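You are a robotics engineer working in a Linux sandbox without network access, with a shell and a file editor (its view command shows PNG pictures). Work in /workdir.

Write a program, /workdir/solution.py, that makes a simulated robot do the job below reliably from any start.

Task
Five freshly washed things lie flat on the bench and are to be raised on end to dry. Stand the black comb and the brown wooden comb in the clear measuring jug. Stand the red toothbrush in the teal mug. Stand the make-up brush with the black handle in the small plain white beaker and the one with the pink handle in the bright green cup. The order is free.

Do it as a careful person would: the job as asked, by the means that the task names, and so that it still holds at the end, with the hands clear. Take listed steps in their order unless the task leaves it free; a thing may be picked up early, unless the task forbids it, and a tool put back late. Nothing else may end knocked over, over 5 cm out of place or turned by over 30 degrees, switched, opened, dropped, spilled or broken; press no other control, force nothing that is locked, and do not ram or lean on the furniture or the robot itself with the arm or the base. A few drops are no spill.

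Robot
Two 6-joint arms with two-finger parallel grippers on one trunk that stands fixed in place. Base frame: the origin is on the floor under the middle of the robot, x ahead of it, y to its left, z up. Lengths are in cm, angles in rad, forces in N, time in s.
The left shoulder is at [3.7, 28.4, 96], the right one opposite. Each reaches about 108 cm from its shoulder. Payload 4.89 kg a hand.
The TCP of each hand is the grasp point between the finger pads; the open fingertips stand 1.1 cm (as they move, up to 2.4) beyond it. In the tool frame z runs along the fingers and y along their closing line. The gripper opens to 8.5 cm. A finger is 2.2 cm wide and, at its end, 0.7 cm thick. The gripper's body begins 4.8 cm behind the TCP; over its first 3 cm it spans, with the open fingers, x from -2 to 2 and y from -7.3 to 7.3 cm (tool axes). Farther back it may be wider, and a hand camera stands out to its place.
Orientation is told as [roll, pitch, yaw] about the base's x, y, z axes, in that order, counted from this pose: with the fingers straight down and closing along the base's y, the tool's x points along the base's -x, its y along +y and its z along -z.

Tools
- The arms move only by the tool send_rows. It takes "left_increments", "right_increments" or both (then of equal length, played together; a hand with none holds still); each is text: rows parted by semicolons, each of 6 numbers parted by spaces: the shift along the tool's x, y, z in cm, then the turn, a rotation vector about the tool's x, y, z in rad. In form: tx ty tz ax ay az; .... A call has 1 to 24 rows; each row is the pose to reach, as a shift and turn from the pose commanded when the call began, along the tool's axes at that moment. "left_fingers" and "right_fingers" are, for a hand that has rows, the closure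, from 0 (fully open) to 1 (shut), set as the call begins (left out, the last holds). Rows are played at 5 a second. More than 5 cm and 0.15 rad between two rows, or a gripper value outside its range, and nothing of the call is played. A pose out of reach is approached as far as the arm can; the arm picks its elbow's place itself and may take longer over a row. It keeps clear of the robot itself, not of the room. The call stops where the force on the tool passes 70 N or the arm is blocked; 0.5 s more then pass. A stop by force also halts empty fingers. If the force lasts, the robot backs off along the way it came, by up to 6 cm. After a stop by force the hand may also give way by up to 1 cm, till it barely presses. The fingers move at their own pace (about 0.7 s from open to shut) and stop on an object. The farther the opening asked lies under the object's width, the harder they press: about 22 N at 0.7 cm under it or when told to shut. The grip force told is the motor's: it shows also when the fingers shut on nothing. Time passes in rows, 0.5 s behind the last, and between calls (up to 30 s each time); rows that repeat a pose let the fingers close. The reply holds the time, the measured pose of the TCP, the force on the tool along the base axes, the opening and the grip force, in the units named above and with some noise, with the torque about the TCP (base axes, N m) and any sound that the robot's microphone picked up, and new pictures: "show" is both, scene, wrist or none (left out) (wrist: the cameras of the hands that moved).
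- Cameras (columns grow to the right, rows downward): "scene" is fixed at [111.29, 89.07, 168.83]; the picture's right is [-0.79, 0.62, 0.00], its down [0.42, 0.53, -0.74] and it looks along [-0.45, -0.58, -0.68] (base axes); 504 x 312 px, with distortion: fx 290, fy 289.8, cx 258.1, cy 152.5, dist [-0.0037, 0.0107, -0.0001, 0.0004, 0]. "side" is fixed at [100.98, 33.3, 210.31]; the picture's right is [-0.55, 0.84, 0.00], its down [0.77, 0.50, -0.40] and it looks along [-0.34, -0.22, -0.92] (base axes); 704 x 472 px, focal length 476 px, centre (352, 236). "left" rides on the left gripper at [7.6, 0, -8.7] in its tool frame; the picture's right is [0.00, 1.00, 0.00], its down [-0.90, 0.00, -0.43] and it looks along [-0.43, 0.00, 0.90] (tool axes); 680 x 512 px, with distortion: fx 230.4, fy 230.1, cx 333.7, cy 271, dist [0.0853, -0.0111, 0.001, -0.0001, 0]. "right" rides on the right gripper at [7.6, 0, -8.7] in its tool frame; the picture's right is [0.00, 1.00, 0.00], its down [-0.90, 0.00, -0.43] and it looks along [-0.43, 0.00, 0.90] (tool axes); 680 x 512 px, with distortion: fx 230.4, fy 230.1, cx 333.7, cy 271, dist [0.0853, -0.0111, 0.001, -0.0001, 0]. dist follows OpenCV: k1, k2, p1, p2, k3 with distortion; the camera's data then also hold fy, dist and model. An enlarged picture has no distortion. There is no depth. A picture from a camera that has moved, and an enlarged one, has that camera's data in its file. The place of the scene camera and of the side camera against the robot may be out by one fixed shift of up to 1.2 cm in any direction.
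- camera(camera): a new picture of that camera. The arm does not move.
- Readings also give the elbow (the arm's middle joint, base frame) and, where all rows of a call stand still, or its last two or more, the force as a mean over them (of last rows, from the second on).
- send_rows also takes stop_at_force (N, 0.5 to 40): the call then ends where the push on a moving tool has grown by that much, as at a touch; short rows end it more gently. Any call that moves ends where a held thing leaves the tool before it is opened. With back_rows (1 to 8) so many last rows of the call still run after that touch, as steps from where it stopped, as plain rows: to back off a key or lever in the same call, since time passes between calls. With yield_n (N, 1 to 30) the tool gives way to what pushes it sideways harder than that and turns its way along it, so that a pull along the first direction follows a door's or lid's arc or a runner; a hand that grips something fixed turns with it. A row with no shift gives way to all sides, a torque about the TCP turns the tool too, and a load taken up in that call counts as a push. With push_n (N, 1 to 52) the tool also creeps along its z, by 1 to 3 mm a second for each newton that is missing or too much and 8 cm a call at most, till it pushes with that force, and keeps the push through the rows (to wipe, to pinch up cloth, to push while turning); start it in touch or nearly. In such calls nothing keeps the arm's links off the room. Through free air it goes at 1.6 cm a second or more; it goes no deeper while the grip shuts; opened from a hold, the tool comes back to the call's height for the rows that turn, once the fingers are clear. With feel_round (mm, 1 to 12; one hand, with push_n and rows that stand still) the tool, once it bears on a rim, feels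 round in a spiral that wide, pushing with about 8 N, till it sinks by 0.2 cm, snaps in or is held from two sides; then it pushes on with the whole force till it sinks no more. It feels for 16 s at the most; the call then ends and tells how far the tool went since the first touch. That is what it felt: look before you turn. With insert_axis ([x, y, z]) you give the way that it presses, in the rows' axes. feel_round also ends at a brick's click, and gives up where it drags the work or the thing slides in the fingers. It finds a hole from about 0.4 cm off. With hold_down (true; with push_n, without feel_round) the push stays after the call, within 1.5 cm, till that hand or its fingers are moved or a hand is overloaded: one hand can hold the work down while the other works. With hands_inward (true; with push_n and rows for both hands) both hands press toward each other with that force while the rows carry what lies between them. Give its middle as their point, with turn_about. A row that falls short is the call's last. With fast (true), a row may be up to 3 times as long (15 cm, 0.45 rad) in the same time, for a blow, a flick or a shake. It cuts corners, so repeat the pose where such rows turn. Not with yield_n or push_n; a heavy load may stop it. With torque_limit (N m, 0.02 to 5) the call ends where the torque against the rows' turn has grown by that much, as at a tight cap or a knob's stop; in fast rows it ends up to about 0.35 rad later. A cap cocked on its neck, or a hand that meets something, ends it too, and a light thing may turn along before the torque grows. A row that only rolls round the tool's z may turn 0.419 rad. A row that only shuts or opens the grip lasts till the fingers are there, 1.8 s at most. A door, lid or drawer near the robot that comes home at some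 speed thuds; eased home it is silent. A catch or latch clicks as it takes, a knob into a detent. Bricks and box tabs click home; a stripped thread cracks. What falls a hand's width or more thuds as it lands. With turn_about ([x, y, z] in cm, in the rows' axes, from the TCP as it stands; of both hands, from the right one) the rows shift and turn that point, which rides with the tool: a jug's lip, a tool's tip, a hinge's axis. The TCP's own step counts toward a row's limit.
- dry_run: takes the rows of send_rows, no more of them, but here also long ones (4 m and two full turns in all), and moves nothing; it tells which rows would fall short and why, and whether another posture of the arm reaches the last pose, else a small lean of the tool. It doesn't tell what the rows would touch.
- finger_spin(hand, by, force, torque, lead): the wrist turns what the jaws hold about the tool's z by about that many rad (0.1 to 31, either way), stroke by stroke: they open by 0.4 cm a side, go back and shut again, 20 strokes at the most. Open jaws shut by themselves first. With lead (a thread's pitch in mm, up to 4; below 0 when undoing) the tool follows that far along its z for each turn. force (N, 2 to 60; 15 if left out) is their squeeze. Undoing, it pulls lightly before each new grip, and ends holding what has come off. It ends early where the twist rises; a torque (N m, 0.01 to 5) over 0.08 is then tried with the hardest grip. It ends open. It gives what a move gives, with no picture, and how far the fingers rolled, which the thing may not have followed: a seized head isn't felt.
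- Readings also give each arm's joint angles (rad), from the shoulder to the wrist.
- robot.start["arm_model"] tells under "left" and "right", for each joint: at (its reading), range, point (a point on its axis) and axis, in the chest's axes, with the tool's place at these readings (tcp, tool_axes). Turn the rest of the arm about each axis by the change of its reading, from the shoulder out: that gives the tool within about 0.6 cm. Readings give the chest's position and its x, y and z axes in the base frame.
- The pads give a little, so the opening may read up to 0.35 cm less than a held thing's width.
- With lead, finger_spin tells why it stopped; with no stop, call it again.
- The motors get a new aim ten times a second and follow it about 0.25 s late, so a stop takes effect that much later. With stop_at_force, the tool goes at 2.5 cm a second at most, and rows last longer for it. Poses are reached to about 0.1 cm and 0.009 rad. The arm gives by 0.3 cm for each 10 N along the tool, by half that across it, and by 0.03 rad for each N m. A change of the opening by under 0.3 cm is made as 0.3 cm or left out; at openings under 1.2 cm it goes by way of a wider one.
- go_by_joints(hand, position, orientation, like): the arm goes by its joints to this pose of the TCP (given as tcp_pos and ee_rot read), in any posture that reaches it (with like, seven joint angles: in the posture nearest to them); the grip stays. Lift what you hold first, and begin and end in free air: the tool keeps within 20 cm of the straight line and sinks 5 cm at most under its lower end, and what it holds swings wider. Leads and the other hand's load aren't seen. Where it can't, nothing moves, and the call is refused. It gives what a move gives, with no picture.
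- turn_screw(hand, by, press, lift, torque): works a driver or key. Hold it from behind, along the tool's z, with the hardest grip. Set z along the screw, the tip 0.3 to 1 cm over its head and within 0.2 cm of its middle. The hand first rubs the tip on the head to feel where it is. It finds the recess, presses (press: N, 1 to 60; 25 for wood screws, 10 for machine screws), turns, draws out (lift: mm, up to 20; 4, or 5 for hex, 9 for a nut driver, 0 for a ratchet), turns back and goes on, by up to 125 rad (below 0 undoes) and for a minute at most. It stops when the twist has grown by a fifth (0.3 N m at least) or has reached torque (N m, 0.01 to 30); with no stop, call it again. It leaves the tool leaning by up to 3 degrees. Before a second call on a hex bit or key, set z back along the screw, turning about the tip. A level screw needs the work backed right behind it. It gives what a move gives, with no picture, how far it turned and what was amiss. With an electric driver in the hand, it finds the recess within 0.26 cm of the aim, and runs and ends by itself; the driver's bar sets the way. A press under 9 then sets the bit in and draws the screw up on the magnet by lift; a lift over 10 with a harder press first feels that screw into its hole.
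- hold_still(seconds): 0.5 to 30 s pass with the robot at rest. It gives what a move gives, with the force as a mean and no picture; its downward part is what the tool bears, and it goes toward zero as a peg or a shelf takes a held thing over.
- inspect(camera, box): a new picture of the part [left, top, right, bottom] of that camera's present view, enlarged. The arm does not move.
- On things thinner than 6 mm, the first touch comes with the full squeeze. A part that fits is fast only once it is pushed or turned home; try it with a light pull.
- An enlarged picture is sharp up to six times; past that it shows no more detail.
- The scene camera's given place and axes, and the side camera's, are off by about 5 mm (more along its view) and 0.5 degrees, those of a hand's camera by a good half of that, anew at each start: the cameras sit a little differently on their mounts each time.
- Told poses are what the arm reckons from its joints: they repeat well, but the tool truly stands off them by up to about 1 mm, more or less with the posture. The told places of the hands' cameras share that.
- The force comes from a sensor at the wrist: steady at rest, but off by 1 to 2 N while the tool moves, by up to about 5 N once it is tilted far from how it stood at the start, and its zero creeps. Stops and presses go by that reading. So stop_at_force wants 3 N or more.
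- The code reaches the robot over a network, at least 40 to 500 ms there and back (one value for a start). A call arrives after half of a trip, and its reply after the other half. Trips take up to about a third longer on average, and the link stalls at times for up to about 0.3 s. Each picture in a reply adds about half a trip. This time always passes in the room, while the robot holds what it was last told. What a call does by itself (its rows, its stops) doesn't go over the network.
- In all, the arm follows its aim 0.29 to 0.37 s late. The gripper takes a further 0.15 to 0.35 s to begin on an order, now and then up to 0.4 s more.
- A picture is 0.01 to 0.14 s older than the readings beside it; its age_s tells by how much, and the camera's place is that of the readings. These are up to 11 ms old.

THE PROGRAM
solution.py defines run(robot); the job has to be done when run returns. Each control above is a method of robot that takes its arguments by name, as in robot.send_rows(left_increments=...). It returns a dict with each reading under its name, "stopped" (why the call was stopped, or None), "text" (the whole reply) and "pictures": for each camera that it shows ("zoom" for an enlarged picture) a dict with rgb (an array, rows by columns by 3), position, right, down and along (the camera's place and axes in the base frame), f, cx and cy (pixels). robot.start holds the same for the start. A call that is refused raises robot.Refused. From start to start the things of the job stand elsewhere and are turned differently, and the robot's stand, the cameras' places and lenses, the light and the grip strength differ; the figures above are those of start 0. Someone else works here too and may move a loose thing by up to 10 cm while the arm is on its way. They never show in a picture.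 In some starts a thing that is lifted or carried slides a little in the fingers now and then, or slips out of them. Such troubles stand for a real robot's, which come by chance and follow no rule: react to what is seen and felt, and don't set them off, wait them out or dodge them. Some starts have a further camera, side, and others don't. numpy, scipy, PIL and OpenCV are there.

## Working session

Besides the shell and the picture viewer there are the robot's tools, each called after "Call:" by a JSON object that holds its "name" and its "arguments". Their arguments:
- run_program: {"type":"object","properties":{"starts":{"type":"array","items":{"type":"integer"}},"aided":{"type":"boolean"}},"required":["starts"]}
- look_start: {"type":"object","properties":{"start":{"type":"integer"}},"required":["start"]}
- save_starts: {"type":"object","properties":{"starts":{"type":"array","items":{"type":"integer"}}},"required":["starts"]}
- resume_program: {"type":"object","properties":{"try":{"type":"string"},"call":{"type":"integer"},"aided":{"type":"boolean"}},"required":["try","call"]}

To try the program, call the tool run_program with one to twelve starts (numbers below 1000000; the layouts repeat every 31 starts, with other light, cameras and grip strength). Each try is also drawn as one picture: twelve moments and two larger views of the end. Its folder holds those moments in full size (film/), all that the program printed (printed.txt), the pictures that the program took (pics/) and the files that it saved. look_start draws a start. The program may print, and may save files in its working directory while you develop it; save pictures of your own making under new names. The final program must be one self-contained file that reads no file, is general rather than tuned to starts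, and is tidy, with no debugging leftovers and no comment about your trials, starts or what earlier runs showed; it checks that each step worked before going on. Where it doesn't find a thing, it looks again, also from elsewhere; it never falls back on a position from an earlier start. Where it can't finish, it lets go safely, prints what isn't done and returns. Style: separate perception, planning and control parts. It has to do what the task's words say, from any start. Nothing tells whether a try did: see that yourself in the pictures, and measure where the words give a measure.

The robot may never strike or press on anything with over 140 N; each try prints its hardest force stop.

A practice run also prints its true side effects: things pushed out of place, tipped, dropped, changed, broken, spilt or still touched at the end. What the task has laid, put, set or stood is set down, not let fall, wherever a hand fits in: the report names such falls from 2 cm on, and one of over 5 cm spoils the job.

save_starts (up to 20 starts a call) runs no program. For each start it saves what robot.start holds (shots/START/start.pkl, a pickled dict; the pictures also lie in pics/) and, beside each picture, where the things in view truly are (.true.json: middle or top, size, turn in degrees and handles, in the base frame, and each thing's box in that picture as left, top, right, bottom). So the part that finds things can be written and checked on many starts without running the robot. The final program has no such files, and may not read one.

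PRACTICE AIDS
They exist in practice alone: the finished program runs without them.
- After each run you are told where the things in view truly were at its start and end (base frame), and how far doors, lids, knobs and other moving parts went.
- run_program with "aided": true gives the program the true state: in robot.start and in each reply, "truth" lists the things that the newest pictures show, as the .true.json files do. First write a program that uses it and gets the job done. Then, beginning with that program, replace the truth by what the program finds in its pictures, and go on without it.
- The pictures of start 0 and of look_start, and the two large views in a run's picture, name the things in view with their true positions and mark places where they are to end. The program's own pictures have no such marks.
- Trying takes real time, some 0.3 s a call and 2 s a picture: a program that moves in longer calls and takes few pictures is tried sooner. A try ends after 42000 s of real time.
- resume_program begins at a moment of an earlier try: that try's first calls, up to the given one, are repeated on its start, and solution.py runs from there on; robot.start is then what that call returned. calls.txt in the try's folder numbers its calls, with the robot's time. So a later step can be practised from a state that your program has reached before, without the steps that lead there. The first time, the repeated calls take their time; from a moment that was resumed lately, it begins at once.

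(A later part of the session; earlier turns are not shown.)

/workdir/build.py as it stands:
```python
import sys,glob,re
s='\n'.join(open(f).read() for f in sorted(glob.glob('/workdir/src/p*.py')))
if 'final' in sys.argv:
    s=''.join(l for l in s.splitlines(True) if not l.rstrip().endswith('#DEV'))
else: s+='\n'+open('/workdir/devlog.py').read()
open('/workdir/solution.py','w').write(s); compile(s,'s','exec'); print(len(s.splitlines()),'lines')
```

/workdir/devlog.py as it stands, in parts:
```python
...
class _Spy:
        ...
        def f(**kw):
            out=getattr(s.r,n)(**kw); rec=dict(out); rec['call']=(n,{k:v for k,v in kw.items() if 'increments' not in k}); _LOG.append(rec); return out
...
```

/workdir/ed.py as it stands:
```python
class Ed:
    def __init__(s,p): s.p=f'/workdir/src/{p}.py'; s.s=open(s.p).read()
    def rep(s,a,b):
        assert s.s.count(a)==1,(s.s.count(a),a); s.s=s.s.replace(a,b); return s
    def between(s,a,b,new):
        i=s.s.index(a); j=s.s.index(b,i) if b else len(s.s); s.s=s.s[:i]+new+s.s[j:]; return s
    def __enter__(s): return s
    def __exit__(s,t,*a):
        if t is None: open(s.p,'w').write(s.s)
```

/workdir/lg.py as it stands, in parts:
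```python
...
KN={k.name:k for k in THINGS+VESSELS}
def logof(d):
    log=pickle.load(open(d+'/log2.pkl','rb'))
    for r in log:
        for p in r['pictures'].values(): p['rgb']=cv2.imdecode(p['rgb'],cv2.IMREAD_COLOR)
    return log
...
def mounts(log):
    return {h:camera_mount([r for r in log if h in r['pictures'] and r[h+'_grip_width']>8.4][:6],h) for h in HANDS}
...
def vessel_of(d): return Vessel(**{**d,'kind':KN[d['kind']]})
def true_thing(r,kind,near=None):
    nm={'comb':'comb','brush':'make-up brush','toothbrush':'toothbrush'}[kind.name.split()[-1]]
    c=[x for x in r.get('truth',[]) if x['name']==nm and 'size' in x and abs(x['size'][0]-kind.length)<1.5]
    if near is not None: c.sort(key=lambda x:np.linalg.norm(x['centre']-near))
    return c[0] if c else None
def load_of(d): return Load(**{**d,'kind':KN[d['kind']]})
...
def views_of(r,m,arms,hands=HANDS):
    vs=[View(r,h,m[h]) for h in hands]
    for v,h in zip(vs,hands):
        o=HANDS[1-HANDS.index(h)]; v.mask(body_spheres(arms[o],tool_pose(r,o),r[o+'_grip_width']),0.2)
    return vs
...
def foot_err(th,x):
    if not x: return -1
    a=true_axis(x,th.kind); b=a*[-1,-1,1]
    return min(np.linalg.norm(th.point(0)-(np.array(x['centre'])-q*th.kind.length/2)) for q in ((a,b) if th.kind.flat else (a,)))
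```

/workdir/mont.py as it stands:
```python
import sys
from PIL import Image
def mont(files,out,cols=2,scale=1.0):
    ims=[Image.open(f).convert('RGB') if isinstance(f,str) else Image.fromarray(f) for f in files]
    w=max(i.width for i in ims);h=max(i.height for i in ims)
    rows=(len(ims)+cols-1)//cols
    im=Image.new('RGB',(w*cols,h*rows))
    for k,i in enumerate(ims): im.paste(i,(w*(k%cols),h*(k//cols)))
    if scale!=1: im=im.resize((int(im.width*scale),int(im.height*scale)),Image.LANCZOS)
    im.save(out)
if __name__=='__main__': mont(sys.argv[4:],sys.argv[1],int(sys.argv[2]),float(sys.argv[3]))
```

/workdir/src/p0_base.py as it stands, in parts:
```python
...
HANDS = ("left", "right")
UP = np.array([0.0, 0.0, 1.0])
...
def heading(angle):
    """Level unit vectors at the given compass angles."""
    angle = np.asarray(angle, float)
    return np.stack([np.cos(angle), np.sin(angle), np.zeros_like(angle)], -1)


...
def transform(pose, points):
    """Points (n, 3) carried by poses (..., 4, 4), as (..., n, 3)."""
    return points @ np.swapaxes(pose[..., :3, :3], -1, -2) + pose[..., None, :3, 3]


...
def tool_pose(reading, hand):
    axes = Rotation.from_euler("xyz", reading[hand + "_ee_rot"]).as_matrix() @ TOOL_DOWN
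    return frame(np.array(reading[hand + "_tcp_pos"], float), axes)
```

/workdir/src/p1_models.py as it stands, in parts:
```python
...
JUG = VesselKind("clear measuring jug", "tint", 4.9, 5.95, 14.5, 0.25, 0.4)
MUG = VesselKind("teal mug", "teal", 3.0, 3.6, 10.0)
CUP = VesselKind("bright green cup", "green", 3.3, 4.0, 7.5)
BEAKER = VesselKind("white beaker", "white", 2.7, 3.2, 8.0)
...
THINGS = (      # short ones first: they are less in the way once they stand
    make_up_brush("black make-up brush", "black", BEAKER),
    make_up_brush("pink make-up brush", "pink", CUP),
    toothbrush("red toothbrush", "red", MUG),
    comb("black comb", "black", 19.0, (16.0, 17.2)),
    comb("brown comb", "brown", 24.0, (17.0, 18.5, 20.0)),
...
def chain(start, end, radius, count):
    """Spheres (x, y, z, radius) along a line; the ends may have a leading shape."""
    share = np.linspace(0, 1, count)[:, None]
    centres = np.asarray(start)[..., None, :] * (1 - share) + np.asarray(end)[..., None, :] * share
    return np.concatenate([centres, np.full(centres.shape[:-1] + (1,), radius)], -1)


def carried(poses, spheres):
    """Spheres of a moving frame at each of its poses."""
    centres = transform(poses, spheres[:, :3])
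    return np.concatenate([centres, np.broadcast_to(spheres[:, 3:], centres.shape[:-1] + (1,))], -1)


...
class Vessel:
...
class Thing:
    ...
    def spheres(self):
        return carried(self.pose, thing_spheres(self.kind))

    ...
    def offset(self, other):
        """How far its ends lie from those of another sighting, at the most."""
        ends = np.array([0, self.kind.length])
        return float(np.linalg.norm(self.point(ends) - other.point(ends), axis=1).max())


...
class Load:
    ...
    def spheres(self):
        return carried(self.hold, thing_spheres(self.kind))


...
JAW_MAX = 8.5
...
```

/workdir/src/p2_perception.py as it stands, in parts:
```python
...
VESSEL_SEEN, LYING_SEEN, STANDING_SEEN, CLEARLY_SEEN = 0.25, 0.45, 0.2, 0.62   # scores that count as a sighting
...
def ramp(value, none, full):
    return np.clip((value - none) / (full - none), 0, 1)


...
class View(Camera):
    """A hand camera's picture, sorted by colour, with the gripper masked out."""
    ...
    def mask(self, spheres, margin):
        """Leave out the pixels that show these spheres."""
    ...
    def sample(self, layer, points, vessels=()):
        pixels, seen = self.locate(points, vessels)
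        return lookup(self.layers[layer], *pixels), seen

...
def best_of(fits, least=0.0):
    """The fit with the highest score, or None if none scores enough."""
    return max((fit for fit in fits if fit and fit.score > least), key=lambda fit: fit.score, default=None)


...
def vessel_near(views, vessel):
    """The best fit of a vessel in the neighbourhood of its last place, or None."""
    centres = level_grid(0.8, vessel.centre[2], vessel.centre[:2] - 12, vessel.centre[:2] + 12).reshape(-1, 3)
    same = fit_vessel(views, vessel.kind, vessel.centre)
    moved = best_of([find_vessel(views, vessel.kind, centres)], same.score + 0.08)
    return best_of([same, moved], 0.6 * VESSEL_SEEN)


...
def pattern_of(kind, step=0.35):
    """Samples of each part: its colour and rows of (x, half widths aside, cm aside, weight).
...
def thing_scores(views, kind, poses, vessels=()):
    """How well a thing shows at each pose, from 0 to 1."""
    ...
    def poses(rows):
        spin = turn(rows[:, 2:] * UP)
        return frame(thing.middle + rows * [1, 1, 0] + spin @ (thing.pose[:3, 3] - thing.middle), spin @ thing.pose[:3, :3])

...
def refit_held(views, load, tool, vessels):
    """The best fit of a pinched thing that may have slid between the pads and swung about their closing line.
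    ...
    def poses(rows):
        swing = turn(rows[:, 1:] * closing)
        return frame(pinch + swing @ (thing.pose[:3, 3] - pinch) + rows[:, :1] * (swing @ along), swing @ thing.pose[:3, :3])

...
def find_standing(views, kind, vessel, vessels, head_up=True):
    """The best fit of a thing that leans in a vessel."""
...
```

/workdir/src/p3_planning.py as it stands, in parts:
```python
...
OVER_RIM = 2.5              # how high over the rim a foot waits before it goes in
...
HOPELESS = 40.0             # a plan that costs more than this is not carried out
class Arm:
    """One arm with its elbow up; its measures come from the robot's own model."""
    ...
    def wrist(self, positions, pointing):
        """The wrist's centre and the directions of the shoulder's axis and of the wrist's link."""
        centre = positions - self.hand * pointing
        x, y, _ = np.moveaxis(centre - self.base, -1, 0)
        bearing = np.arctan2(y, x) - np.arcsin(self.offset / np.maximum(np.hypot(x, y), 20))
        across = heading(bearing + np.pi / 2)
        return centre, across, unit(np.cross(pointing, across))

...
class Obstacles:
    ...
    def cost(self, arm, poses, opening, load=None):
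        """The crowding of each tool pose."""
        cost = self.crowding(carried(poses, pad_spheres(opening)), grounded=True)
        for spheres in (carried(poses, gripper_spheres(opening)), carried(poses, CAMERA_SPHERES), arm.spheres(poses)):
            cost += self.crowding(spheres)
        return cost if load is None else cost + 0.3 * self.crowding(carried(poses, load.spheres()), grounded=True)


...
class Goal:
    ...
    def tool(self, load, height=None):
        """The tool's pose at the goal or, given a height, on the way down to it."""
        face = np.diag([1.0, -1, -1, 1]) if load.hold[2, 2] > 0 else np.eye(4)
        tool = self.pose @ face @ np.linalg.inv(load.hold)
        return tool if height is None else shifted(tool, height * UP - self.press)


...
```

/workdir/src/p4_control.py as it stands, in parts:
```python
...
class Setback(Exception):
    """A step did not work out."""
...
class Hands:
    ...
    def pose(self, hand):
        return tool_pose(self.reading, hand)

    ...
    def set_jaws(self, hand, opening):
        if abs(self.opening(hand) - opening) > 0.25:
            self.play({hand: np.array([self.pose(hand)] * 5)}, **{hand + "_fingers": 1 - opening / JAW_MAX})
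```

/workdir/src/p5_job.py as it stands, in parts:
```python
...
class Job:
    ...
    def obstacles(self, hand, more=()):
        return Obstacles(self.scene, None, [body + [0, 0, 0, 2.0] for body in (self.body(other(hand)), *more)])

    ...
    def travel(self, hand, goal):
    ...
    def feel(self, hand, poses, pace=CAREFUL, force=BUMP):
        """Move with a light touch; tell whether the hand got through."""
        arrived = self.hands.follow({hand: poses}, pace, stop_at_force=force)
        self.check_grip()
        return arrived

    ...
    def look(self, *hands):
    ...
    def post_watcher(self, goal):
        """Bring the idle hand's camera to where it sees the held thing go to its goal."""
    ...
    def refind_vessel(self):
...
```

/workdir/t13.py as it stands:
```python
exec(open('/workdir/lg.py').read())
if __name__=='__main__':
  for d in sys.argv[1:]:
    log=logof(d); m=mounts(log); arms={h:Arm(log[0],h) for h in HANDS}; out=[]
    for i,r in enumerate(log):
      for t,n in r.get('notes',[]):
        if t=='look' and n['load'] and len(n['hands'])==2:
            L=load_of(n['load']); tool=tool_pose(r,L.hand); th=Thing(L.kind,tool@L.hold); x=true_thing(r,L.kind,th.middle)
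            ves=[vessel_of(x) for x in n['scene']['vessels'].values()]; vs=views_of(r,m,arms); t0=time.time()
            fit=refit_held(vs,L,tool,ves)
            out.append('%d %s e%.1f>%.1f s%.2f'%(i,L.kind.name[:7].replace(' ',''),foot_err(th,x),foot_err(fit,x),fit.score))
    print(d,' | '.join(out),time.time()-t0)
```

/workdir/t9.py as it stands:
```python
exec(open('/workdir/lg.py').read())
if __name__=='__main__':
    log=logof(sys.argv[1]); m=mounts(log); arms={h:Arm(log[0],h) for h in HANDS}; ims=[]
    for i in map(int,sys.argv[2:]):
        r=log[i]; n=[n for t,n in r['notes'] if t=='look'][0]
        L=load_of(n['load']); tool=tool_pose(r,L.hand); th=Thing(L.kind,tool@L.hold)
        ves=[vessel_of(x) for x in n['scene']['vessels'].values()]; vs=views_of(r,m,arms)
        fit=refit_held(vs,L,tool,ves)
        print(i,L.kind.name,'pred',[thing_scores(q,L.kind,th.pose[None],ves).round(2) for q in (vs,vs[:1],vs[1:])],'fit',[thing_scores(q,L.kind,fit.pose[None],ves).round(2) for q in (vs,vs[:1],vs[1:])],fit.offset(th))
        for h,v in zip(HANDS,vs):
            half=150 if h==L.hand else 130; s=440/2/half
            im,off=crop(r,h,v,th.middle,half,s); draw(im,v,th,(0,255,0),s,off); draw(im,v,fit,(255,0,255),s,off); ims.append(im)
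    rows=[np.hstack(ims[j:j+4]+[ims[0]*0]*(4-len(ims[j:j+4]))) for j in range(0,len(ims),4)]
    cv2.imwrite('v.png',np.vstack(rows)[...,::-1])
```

View /workdir/v.png

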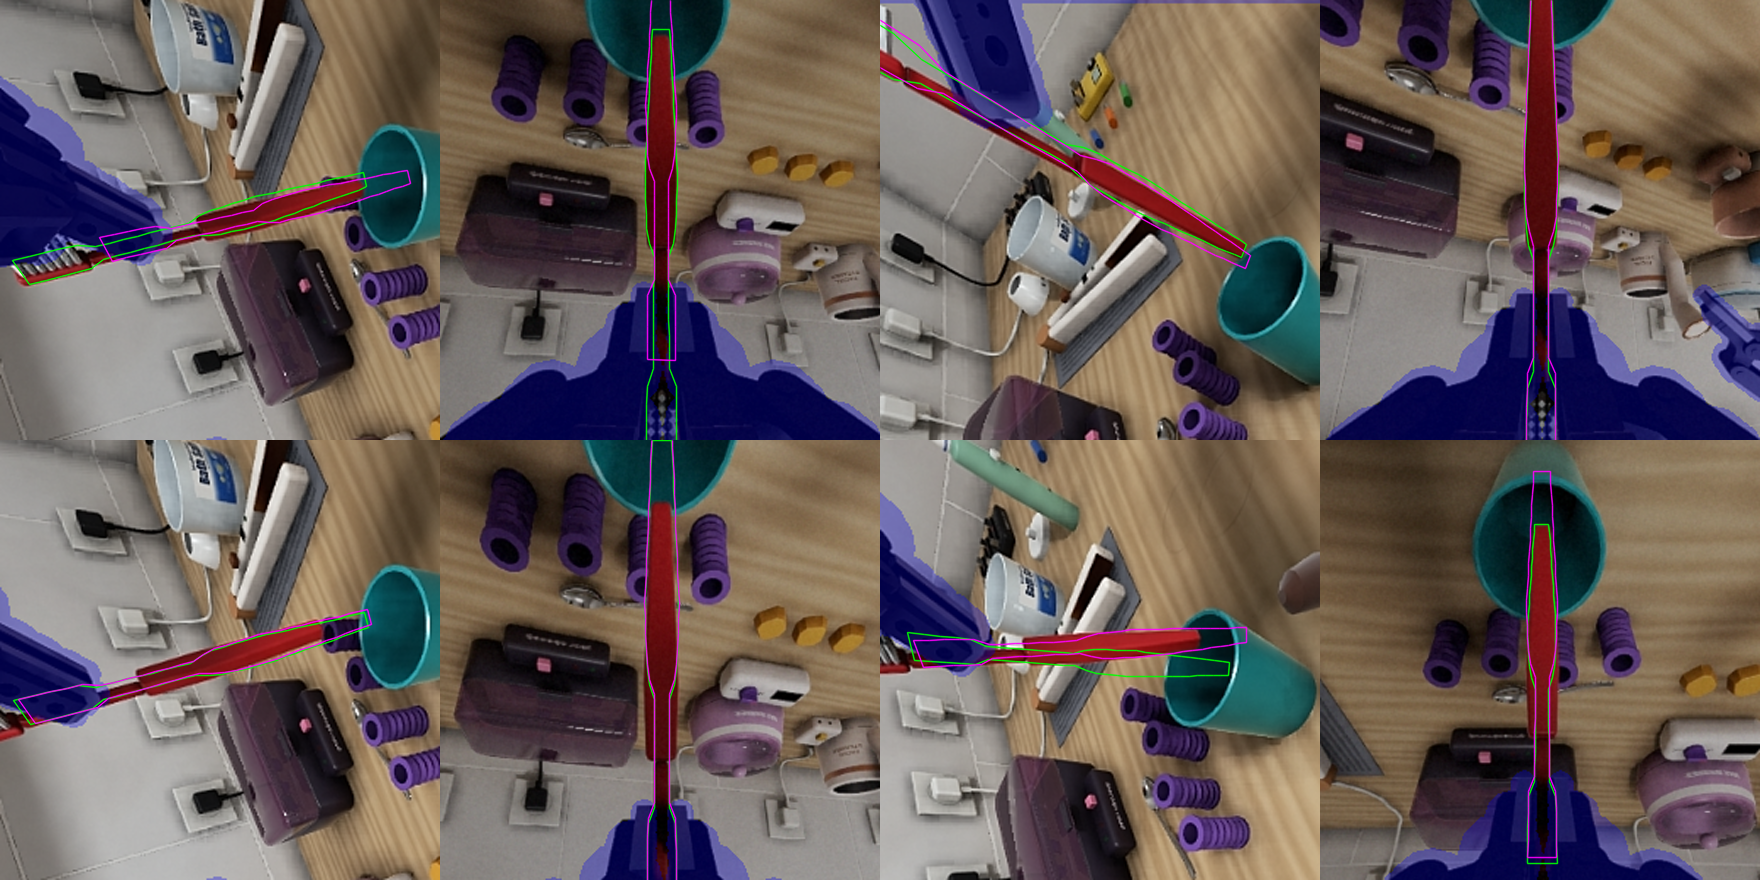

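```bash
cd /workdir && cat > e2.py <<'EOF'
from ed import Ed
with Ed('p2_perception') as e:
    e.rep('''def thing_scores(views, kind, poses, vessels=()):
    """How well a thing shows at each pose, from 0 to 1."""''','''def thing_scores(views, kind, poses, vessels=(), part_count=None):
    """How well a thing, or its first parts, shows at each pose, from 0 to 1."""''')
    e.rep('''    for colour, rows in pattern_of(kind):
        sides''','''    for colour, rows in pattern_of(kind)[:part_count]:
        sides''')
    e.rep("poses(rows), vessels) for view in views])","poses(rows), vessels, 1) for view in views])")
EOF
python3 e2.py && python3 t13.py runs/009_start0 runs/009_start1
```

```text
runs/009_start0 27 blackm e0.4>1.0 s0.56 | 32 blackm e3.0>0.7 s0.68 | 34 blackm e4.2>0.5 s0.78 | 38 blackm e0.6>0.4 s0.43 | 40 blackm e0.7>4.8 s0.31 | 44 blackm e4.6>0.7 s0.81 | 83 blackm e0.2>0.8 s0.53 | 87 blackm e4.9>0.4 s0.78 | 89 blackm e4.9>0.5 s0.71 | 93 blackm e1.4>1.2 s0.50 | 95 blackm e1.5>5.4 s0.30 | 99 blackm e5.4>0.4 s0.82 | 137 pinkma e0.3>0.5 s0.96 | 139 pinkma e0.3>0.5 s0.90 | 166 redtoo e0.5>0.1 s0.94 | 169 redtoo e2.3>0.1 s0.96 | 171 redtoo e3.7>0.4 s0.93 | 227 redtoo e0.4>0.3 s0.52 | 229 redtoo e2.0>0.2 s0.69 | 233 redtoo e1.4>0.3 s0.54 | 235 redtoo e1.7>0.3 s0.75 | 241 redtoo e7.8>0.1 s0.99 | 246 redtoo e0.4>0.2 s0.96 | 294 blackc e1.1>1.0 s0.12 | 296 blackc e0.8>0.4 s0.06 | 327 brownc e1.2>0.2 s0.94 | 329 brownc e0.3>0.1 s0.92 | 356 blackm e0.2>0.6 s0.47 | 361 blackm e2.9>0.5 s0.74 | 364 blackm e4.9>0.5 s0.80 | 369 blackm e0.9>0.8 s0.47 | 374 blackm e4.4>0.5 s0.81 | 376 blackm e4.2>0.5 s0.74 | 424 blackm e0.2>0.8 s0.52 | 428 blackm e4.4>0.4 s0.80 | 432 blackm e0.1>1.1 s0.48 | 434 blackm e0.1>4.2 s0.37 | 438 blackm e4.1>0.6 s0.75 | 486 redtoo e0.0>0.4 s0.55 | 490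 redtoo e2.9>0.2 s0.94 | 492 redtoo e3.7>0.2 s0.87 | 547 redtoo e0.4>0.2 s0.53 | 549 redtoo e1.9>0.3 s0.78 | 554 redtoo e7.6>0.2 s0.99 | 558 redtoo e1.9>0.2 s0.98 | 560 redtoo e1.5>0.4 s0.94 | 587 blackm e0.2>0.8 s0.51 | 590 blackm e2.6>6.3 s0.34 0.042841196060180664
runs/009_start1 28 blackm e0.3>1.5 s0.57 | 33 blackm e3.0>0.4 s0.71 | 35 blackm e3.8>0.3 s0.74 | 39 blackm e0.6>1.0 s0.58 | 41 blackm e0.7>0.8 s0.29 | 45 blackm e4.7>0.3 s0.83 | 47 blackm e5.7>0.3 s0.76 | 92 pinkma e0.5>0.5 s0.94 | 94 pinkma e0.4>0.5 s0.94 | 98 pinkma e4.8>0.2 s0.99 | 102 pinkma e0.2>0.4 s0.89 | 104 pinkma e0.3>0.4 s0.92 | 130 redtoo e0.2>0.3 s0.78 | 134 redtoo e3.4>0.1 s0.99 | 137 redtoo e5.9>0.2 s0.99 | 143 redtoo e12.2>0.3 s0.92 | 148 redtoo e3.0>0.3 s0.97 | 200 redtoo e0.2>0.3 s0.95 | 204 redtoo e3.9>0.3 s0.91 | 206 redtoo e3.8>0.1 s0.97 | 232 blackc e1.1>0.3 s0.85 | 234 blackc e0.1>0.1 s0.82 | 260 brownc e0.3>0.2 s0.86 | 262 brownc e0.3>0.3 s0.86 0.06015324592590332
```

```bash
cd /workdir && python3 t9.py runs/009_start0 27 93 294 40
```

```text
27 black make-up brush pred [array([0.5]), array([0.56]), array([0.48])] fit [array([0.47]), array([0.65]), array([0.44])] 1.1261015196674966
93 black make-up brush pred [array([0.55]), array([0.32]), array([0.58])] fit [array([0.2]), array([0.44]), array([0.17])] 1.3619232495386182
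294 black comb pred [array([0.56]), array([0.67]), array([0.14])] fit [array([0.66]), array([0.8]), array([0.13])] 1.1459073139685776
40 black make-up brush pred [array([0.36]), array([0.13]), array([0.43])] fit [array([0.46]), array([0.31]), array([0.55])] 4.188068458489527
```

View /workdir/v.png

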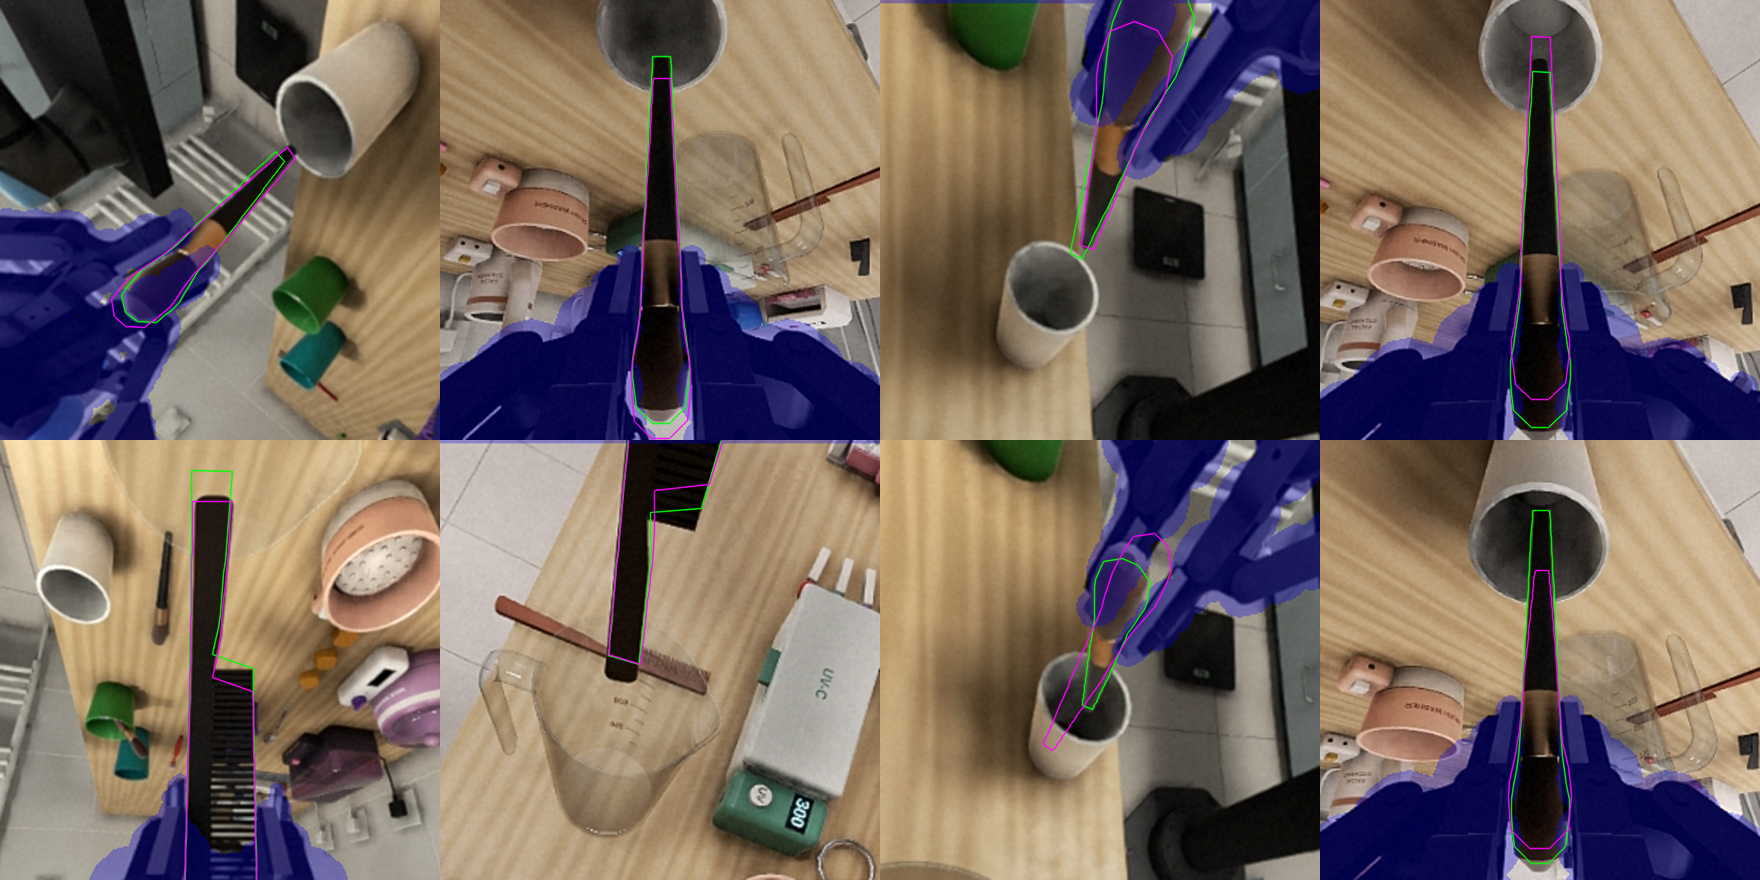

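```bash
cd /workdir && cat > t14.py <<'EOF'
exec(open('/workdir/lg.py').read())
for d in sys.argv[1:]:
    log=logof(d); m=mounts(log); arms={h:Arm(log[0],h) for h in HANDS}; seen=set()
    for i,r in enumerate(log):
      for t,n in r.get('notes',[]):
        if t=='look' and n['load'] and len(n['hands'])==2 and n['load']['kind'].startswith('black'):
            L=load_of(n['load']); tool=tool_pose(r,L.hand); th=Thing(L.kind,tool@L.hold); x=true_thing(r,L.kind,th.middle)
            if foot_err(th,x)>1.2: continue
            ves=vessel_of(n['scene']['vessels'][L.kind.vessel.name]); vs=views_of(r,m,arms); s=''
            for v in vs:
                P=transform(th.pose,np.c_[np.linspace(1,7,12),np.full(12,-.6*L.kind.flat),np.zeros(12)]); a,ok=v.sample('tone',P)
                Q=ves.mouth+2*heading(np.arange(8)*.8); b,ok2=v.sample('tone',Q)
                s+=' on %s in %s'%((np.median(a,0)/[2,2,1]).round(2),(np.percentile(b,25,axis=0)/[2,2,1]).round(2))
            print(i,L.kind.name[:7],s)
EOF
python3 t14.py runs/009_start0 runs/009_start1
```

```text
27 black m  on [-0.04 -0.15 -1.32] in [-0.14 -0.24 -0.78] on [-0.11 -0.24 -2.02] in [-0.13 -0.22 -1.04]
38 black m  on [-0.08 -0.19 -0.75] in [-0.16 -0.25 -0.71] on [-0.14 -0.2  -2.03] in [-0.14 -0.22 -0.89]
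40 black m  on [-0.12 -0.21 -0.42] in [-0.16 -0.22 -0.92] on [-0.1  -0.24 -2.05] in [-0.13 -0.25 -1.38]
83 black m  on [ 0.02 -0.06 -0.93] in [-0.14 -0.24 -0.86] on [-0.1  -0.23 -2.01] in [-0.14 -0.23 -1.07]
294 black c  on [ 0.03 -0.13 -1.16] in [-0.04 -0.05  0.01] on [ 0.15  0.05 -1.94] in [-0.05 -0.05 -0.43]
296 black c  on [ 0.01 -0.13 -1.3 ] in [-0.03 -0.06  0.  ] on [ 0.15  0.15 -1.71] in [-0.04 -0.05 -0.88]
356 black m  on [-0.04 -0.14 -1.51] in [-0.15 -0.23 -0.87] on [-0.11 -0.19 -1.98] in [-0.13 -0.23 -1.12]
369 black m  on [-0.06 -0.16 -1.25] in [-0.15 -0.24 -0.78] on [-0.13 -0.23 -1.94] in [-0.15 -0.22 -0.96]
424 black m  on [ 0.04 -0.09 -0.99] in [-0.15 -0.24 -0.93] on [-0.09 -0.25 -2.  ] in [-0.13 -0.21 -1.02]
432 black m  on [-0.04 -0.14 -0.79] in [-0.15 -0.24 -0.78] on [-0.13 -0.25 -2.  ] in [-0.14 -0.24 -1.06]
434 black m  on [-0.1  -0.2  -0.44] in [-0.14 -0.23 -1.15] on [-0.13 -0.23 -2.06] in [-0.15 -0.21 -1.69]
587 black m  on [ 0.03 -0.07 -1.02] in [-0.15 -0.23 -0.91] on [-0.1  -0.23 -2.01] in [-0.12 -0.22 -1.08]
28 black m  on [-0.03 -0.11 -1.7 ] in [-0.16 -0.24 -0.62] on [-0.09 -0.22 -1.98] in [-0.13 -0.21 -0.71]
39 black m  on [-0.04 -0.16 -1.73] in [-0.15 -0.22 -0.7 ] on [-0.09 -0.22 -1.91] in [-0.13 -0.22 -0.7 ]
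41 black m  on [-0.07 -0.16 -1.85] in [-0.14 -0.22 -1.34] on [-0.12 -0.22 -1.94] in [-0.15 -0.21 -1.12]
232 black c  on [-0.03 -0.1  -1.79] in [-0.02 -0.04 -0.03] on [-0.09 -0.16 -2.27] in [-0.03 -0.06 -0.02]
234 black c  on [-0.04 -0.14 -1.78] in [-0.02 -0.06 -0.02] on [-0.16 -0.27 -2.14] in [-0.03 -0.07 -0.21]
```

```bash
cd /workdir && cat > e3.py <<'EOF'
from ed import Ed
with Ed('p2_perception') as e:
    e.rep('''LOOKS = {"black": ("black", "matt black"), ''','''LOOKS = {"black": ("black", "matt black", "dark"), ''')
    e.rep('''        "matt brown": band''','''        "dark": ramp(shade, -1.0, -1.7),
        "matt brown": band''')
with Ed('p3_planning') as e:
    e.rep('"""Spheres that fill the forearm and the wrist."""','"""Spheres that fill the arm, from the shoulder to the wrist."""')
    e.rep('''        return np.concatenate([chain(elbow, end, 4.3, 9), chain(end - 0.15 * (fork - end), fork, 4.4, 4),
''','''        return np.concatenate([chain(self.base + self.offset * across, elbow + self.offset * across, 6.5, 6),
                               chain(elbow, end, 4.5, 9), chain(end - 0.15 * (fork - end), fork, 4.4, 4),
''')
    e.rep('''def plan_look(obstacles, arm, target, screens, eyes=()):
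    """A roomy tool pose whose camera sees a point past the screening spheres, from none of the given eyes; and its cost."""''',
'''def plan_look(obstacles, arm, target, screens, eyes=(), facing=UP * 0):
    """A roomy tool pose whose camera sees a point past the screening spheres; and its cost.

    It keeps away from eyes that have looked already, and looks along the line of facing if it can.
    """''')
    e.rep('''    for used in eyes:''','''    cost += 6 * (np.linalg.norm(facing) - abs(sight @ facing)) + np.maximum(abs(eye[:, 1] - arm.base[1]) - 55, 0) / 4
    for used in eyes:''')
with Ed('p4_control') as e:
    e.rep('''def paced(''','''class Blocked(Setback):
    """A hand did not get where it was to go."""


def paced(''')
with Ed('p0_base') as e:
    e.rep('from dataclasses','from contextlib import suppress\nfrom dataclasses')
with Ed('p5_job') as e:
    e.rep('body + [0, 0, 0, 2.0]','body + [0, 0, 0, 3.0]')
    e.rep('raise Setback(f"the {hand} hand has no clear way")','raise Blocked(f"the {hand} hand has no clear way")')
    e.rep('''raise Setback(f"the {hand} hand was held up: {self.hands.reading['stopped']}")''','''print('  held up', hand, self.hands.reading['stopped'], [l[:150] for l in self.hands.reading['text'].split('\\n') if 'short' in l])  #DEV
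            raise Blocked(f"the {hand} hand was held up on its way")''')
    e.rep('''                self.travel(hand, options[hand][0])
                views += self.look(hand)''','''                with suppress(Blocked):
                    self.travel(hand, options[hand][0])
                views += self.look(hand)''')
    e.between('''        pose, cost = plan_look(self.obstacles(watcher, bodies)''','''    def refind_vessel''','''        pose, cost = plan_look(self.obstacles(watcher, bodies), self.arms[watcher], target,
                               np.vstack(bodies[-3:]), facing=over[:3, 1])
        if cost > 10: print('  watcher', round(cost, 1))  #DEV
        if cost < HOPELESS:
            self.hands.set_jaws(watcher, JAW_MAX)
            with suppress(Blocked):
                self.travel(watcher, pose)

    def hold_is_steady(self, views):
        """Tell whether the held thing still sits in the fingers as was thought; if not, note how it does."""
        load, tool = self.load, self.hands.pose(self.load.hand)
        seen = best_of([refit_held(views, load, tool, self.scene.vessels.values())], HELD_SEEN)
        self.log += f" h{seen.score if seen else 0:.2f} {seen.offset(Thing(load.kind, tool @ load.hold)) if seen else 0:.1f}"  #DEV
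        if not seen or seen.offset(Thing(load.kind, tool @ load.hold)) < 1.0:
            return True
        self.load = replace(load, hold=np.linalg.inv(tool) @ seen.pose)
        return False

    def vessel_is_there(self, views):
        """Tell whether the held thing's vessel still stands where it did."""
        load = self.load
        vessel = self.scene.vessels[load.kind.vessel]
        for view in views:
            view.mask(carried(self.hands.pose(load.hand), load.spheres()), 0.3)
        found = vessel_near(views, vessel)
        self.log += f" v{found.score if found else 0:.2f} {np.linalg.norm(found.centre - vessel.centre) if found else 0:.1f}"  #DEV
        return bool(found) and np.linalg.norm(found.centre - vessel.centre) < 1.2

''')
    e.between('''        self.post_watcher(goal)''','''        there = goal.tool(self.load)''','''        self.post_watcher(goal)
        over = goal.tool(self.load, goal.entry)
        self.travel(hand, over)
        views = self.look(*HANDS)
        if not self.hold_is_steady(views):
            return False
        for height in (goal.entry - OVER_RIM - 2, 0.8):
            unmoved = self.vessel_is_there(views if height > 1 else self.look(*HANDS))
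            if not (unmoved and self.feel(hand, [goal.tool(self.load, height)])):
                self.feel(hand, [over])
                self.refind_vessel()
                return False
''')
with Ed('p2_perception') as e:
    e.rep('''VESSEL_SEEN, LYING_SEEN, STANDING_SEEN, CLEARLY_SEEN = 0.25, 0.45, 0.2, 0.62   # scores that count as a sighting
''','''VESSEL_SEEN, LYING_SEEN, HELD_SEEN, STANDING_SEEN = 0.25, 0.45, 0.5, 0.3   # scores that count as a sighting
CLEARLY_SEEN = 0.62
''')
EOF
python3 e3.py && python3 t13.py runs/009_start0 runs/009_start1 | tr '|' '\n' | grep black | tr '\n' '|'; python3 build.py; python3 t5.py 0 9 2>&1 | tail -12
```

```text
runs/009_start0 27 blackm e0.4>0.6 s0.78 | 32 blackm e3.0>0.6 s0.84 | 34 blackm e4.2>0.5 s0.78 | 38 blackm e0.6>0.5 s0.67 | 40 blackm e0.7>5.4 s0.41 | 44 blackm e4.6>0.7 s0.81 | 83 blackm e0.2>0.6 s0.55 | 87 blackm e4.9>0.4 s0.78 | 89 blackm e4.9>0.5 s0.71 | 93 blackm e1.4>0.6 s0.70 | 95 blackm e1.5>6.0 s0.43 | 99 blackm e5.4>0.4 s0.82 | 294 blackc e1.1>0.2 s0.80 | 296 blackc e0.8>0.2 s0.77 | 356 blackm e0.2>0.5 s0.77 | 361 blackm e2.9>0.5 s0.85 | 364 blackm e4.9>0.5 s0.80 | 369 blackm e0.9>0.7 s0.84 | 374 blackm e4.4>0.5 s0.81 | 376 blackm e4.2>0.5 s0.74 | 424 blackm e0.2>0.7 s0.55 | 428 blackm e4.4>0.4 s0.80 | 432 blackm e0.1>0.6 s0.60 | 434 blackm e0.1>4.3 s0.40 | 438 blackm e4.1>0.6 s0.75 | 587 blackm e0.2>0.7 s0.56 | 590 blackm e2.6>7.2 s0.41 0.052286624908447266|runs/009_start1 28 blackm e0.3>0.5 s0.76 | 33 blackm e3.0>0.4 s0.82 | 35 blackm e3.8>0.4 s0.74 | 39 blackm e0.6>0.5 s0.86 | 41 blackm e0.7>0.6 s0.73 | 45 blackm e4.7>0.3 s0.83 | 47 blackm e5.7>0.3 s0.76 | 232 blackc e1.1>0.1 s0.91 | 234 blackc e0.1>0.1 s0.89 |1805 lines
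 0 | r 10 a36 r12 4+5 l17 g1.4/1.1 | r 10 a28 r6 2+5 l20 g5.0/1.4 | r 13 a36 r0 1+3 l16 g5.0/2.0 | l 17 a36 r0 1+3 l13 g5.0/1.8 | l 18 a28 r0 1+4 l13 g5.0/2.8 4s
 9 | rRELAY 3 a15 r6 2+3 l89 g2.4/4.0 | r 10 a36 r0 1+6 l13 g4.2/1.1 | r 10 a36 r0 4+5 l20 g1.2/1.4 | r 13 a36 r0 1+3 l16 g5.0/2.0 | l 17 a36 r0 1+3 l13 g2.8/1.8 | l 20 a36 r0 1+3 l13 g5.0/2.6 3s
```

```bash
cd /workdir && cat > t15.py <<'EOF'
exec(open('/workdir/lg.py').read())
TV={'bench jug':JUG,'rinse beaker':BEAKER,'tooth mug':MUG,'soda cup':CUP}
def truth_state(log,upto):
    ves={};things=[]
    for r in log[:upto+1]:
        for x in r.get('truth',[]):
            if 'top' in x and x['name'] in TV: ves[TV[x['name']]]=Vessel(TV[x['name']],np.r_[x['top'][:2],86.0],np.radians(x['yaw']))
    return ves
def state_of(log,i,kind,ves,span=0):
    c=[true_thing(r,kind,ves[kind.vessel].mouth) for r in log[i-span:i+1]]; c=[x for x in c if x]
    return min(c,key=lambda x:np.linalg.norm(x['centre']-ves[kind.vessel].mouth)) if c else None
def stands_true(x,v): return bool(x) and np.linalg.norm((x['centre']-v.mouth)[:2])<6 and x['tilt']>35 and x['foot_top_z'][0]<87.2
def cases(log):
    m=mounts(log); arms={h:Arm(log[0],h) for h in HANDS}; sw=[]
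    for i,r in enumerate(log):
      for t,n in r.get('notes',[]):
        if t=='sweep':
            sw.append(i)
            if len(sw)%5==0: yield 'sv',i,i-sw[-5],[View(log[j],h,m[h]) for j in sw[-5:] for h in HANDS],THINGS
        if t=='look' and not n['load'] and len(n['hands'])==2:
            k=[KN[a] for a,b in n['scene']['things'].items() if b['score']==0]
            yield 'cl',i,0,views_of(r,m,arms),k
if __name__=='__main__':
  for d in sys.argv[1:]:
    log=logof(d); res={}; nsv=0
    for tag,i,span,vs,kinds in cases(log):
        ves=truth_state(log,i); nsv+=tag=='sv'
        if tag=='sv' and nsv>1 and i<len(log)-8: continue
        for k in kinds:
            x=state_of(log,i,k,ves,span); f=find_standing(vs,k,ves[k.vessel],list(ves.values())); st=stands_true(x,ves[k.vessel])
            res.setdefault(k.name[:7],[]).append(f"{tag}{'+' if st else '-'}{f.score if f else 0:.2f}"+(f"/{np.linalg.norm(f.middle-x['centre']):.1f}" if st and f else ''))
    print(d[5:],' | '.join(k+' '+' '.join(v) for k,v in res.items()))
EOF
python3 t15.py runs/009_start0 runs/009_start1
```

```text
009_start0 black m sv-0.13 cl+0.65/0.6 sv+0.55/0.5 | pink ma sv-0.09 cl+0.73/0.4 sv+0.60/0.4 | red too sv-0.02 cl+0.64/4.0 sv+0.67/0.3 | black c sv-0.16 cl+0.48/3.2 sv+0.32/3.7 | brown c sv-0.03 cl+0.59/0.3 sv+0.69/0.3
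009_start1 black m sv-0.17 sv-0.29 | pink ma sv-0.09 cl+0.77/0.5 sv+0.69/0.5 | red too sv-0.04 cl+0.74/0.5 sv+0.56/0.3 | black c sv-0.15 cl+0.86/0.4 sv+0.35/0.4 | brown c sv-0.03 cl+0.82/0.2 sv+0.73/0.1
```

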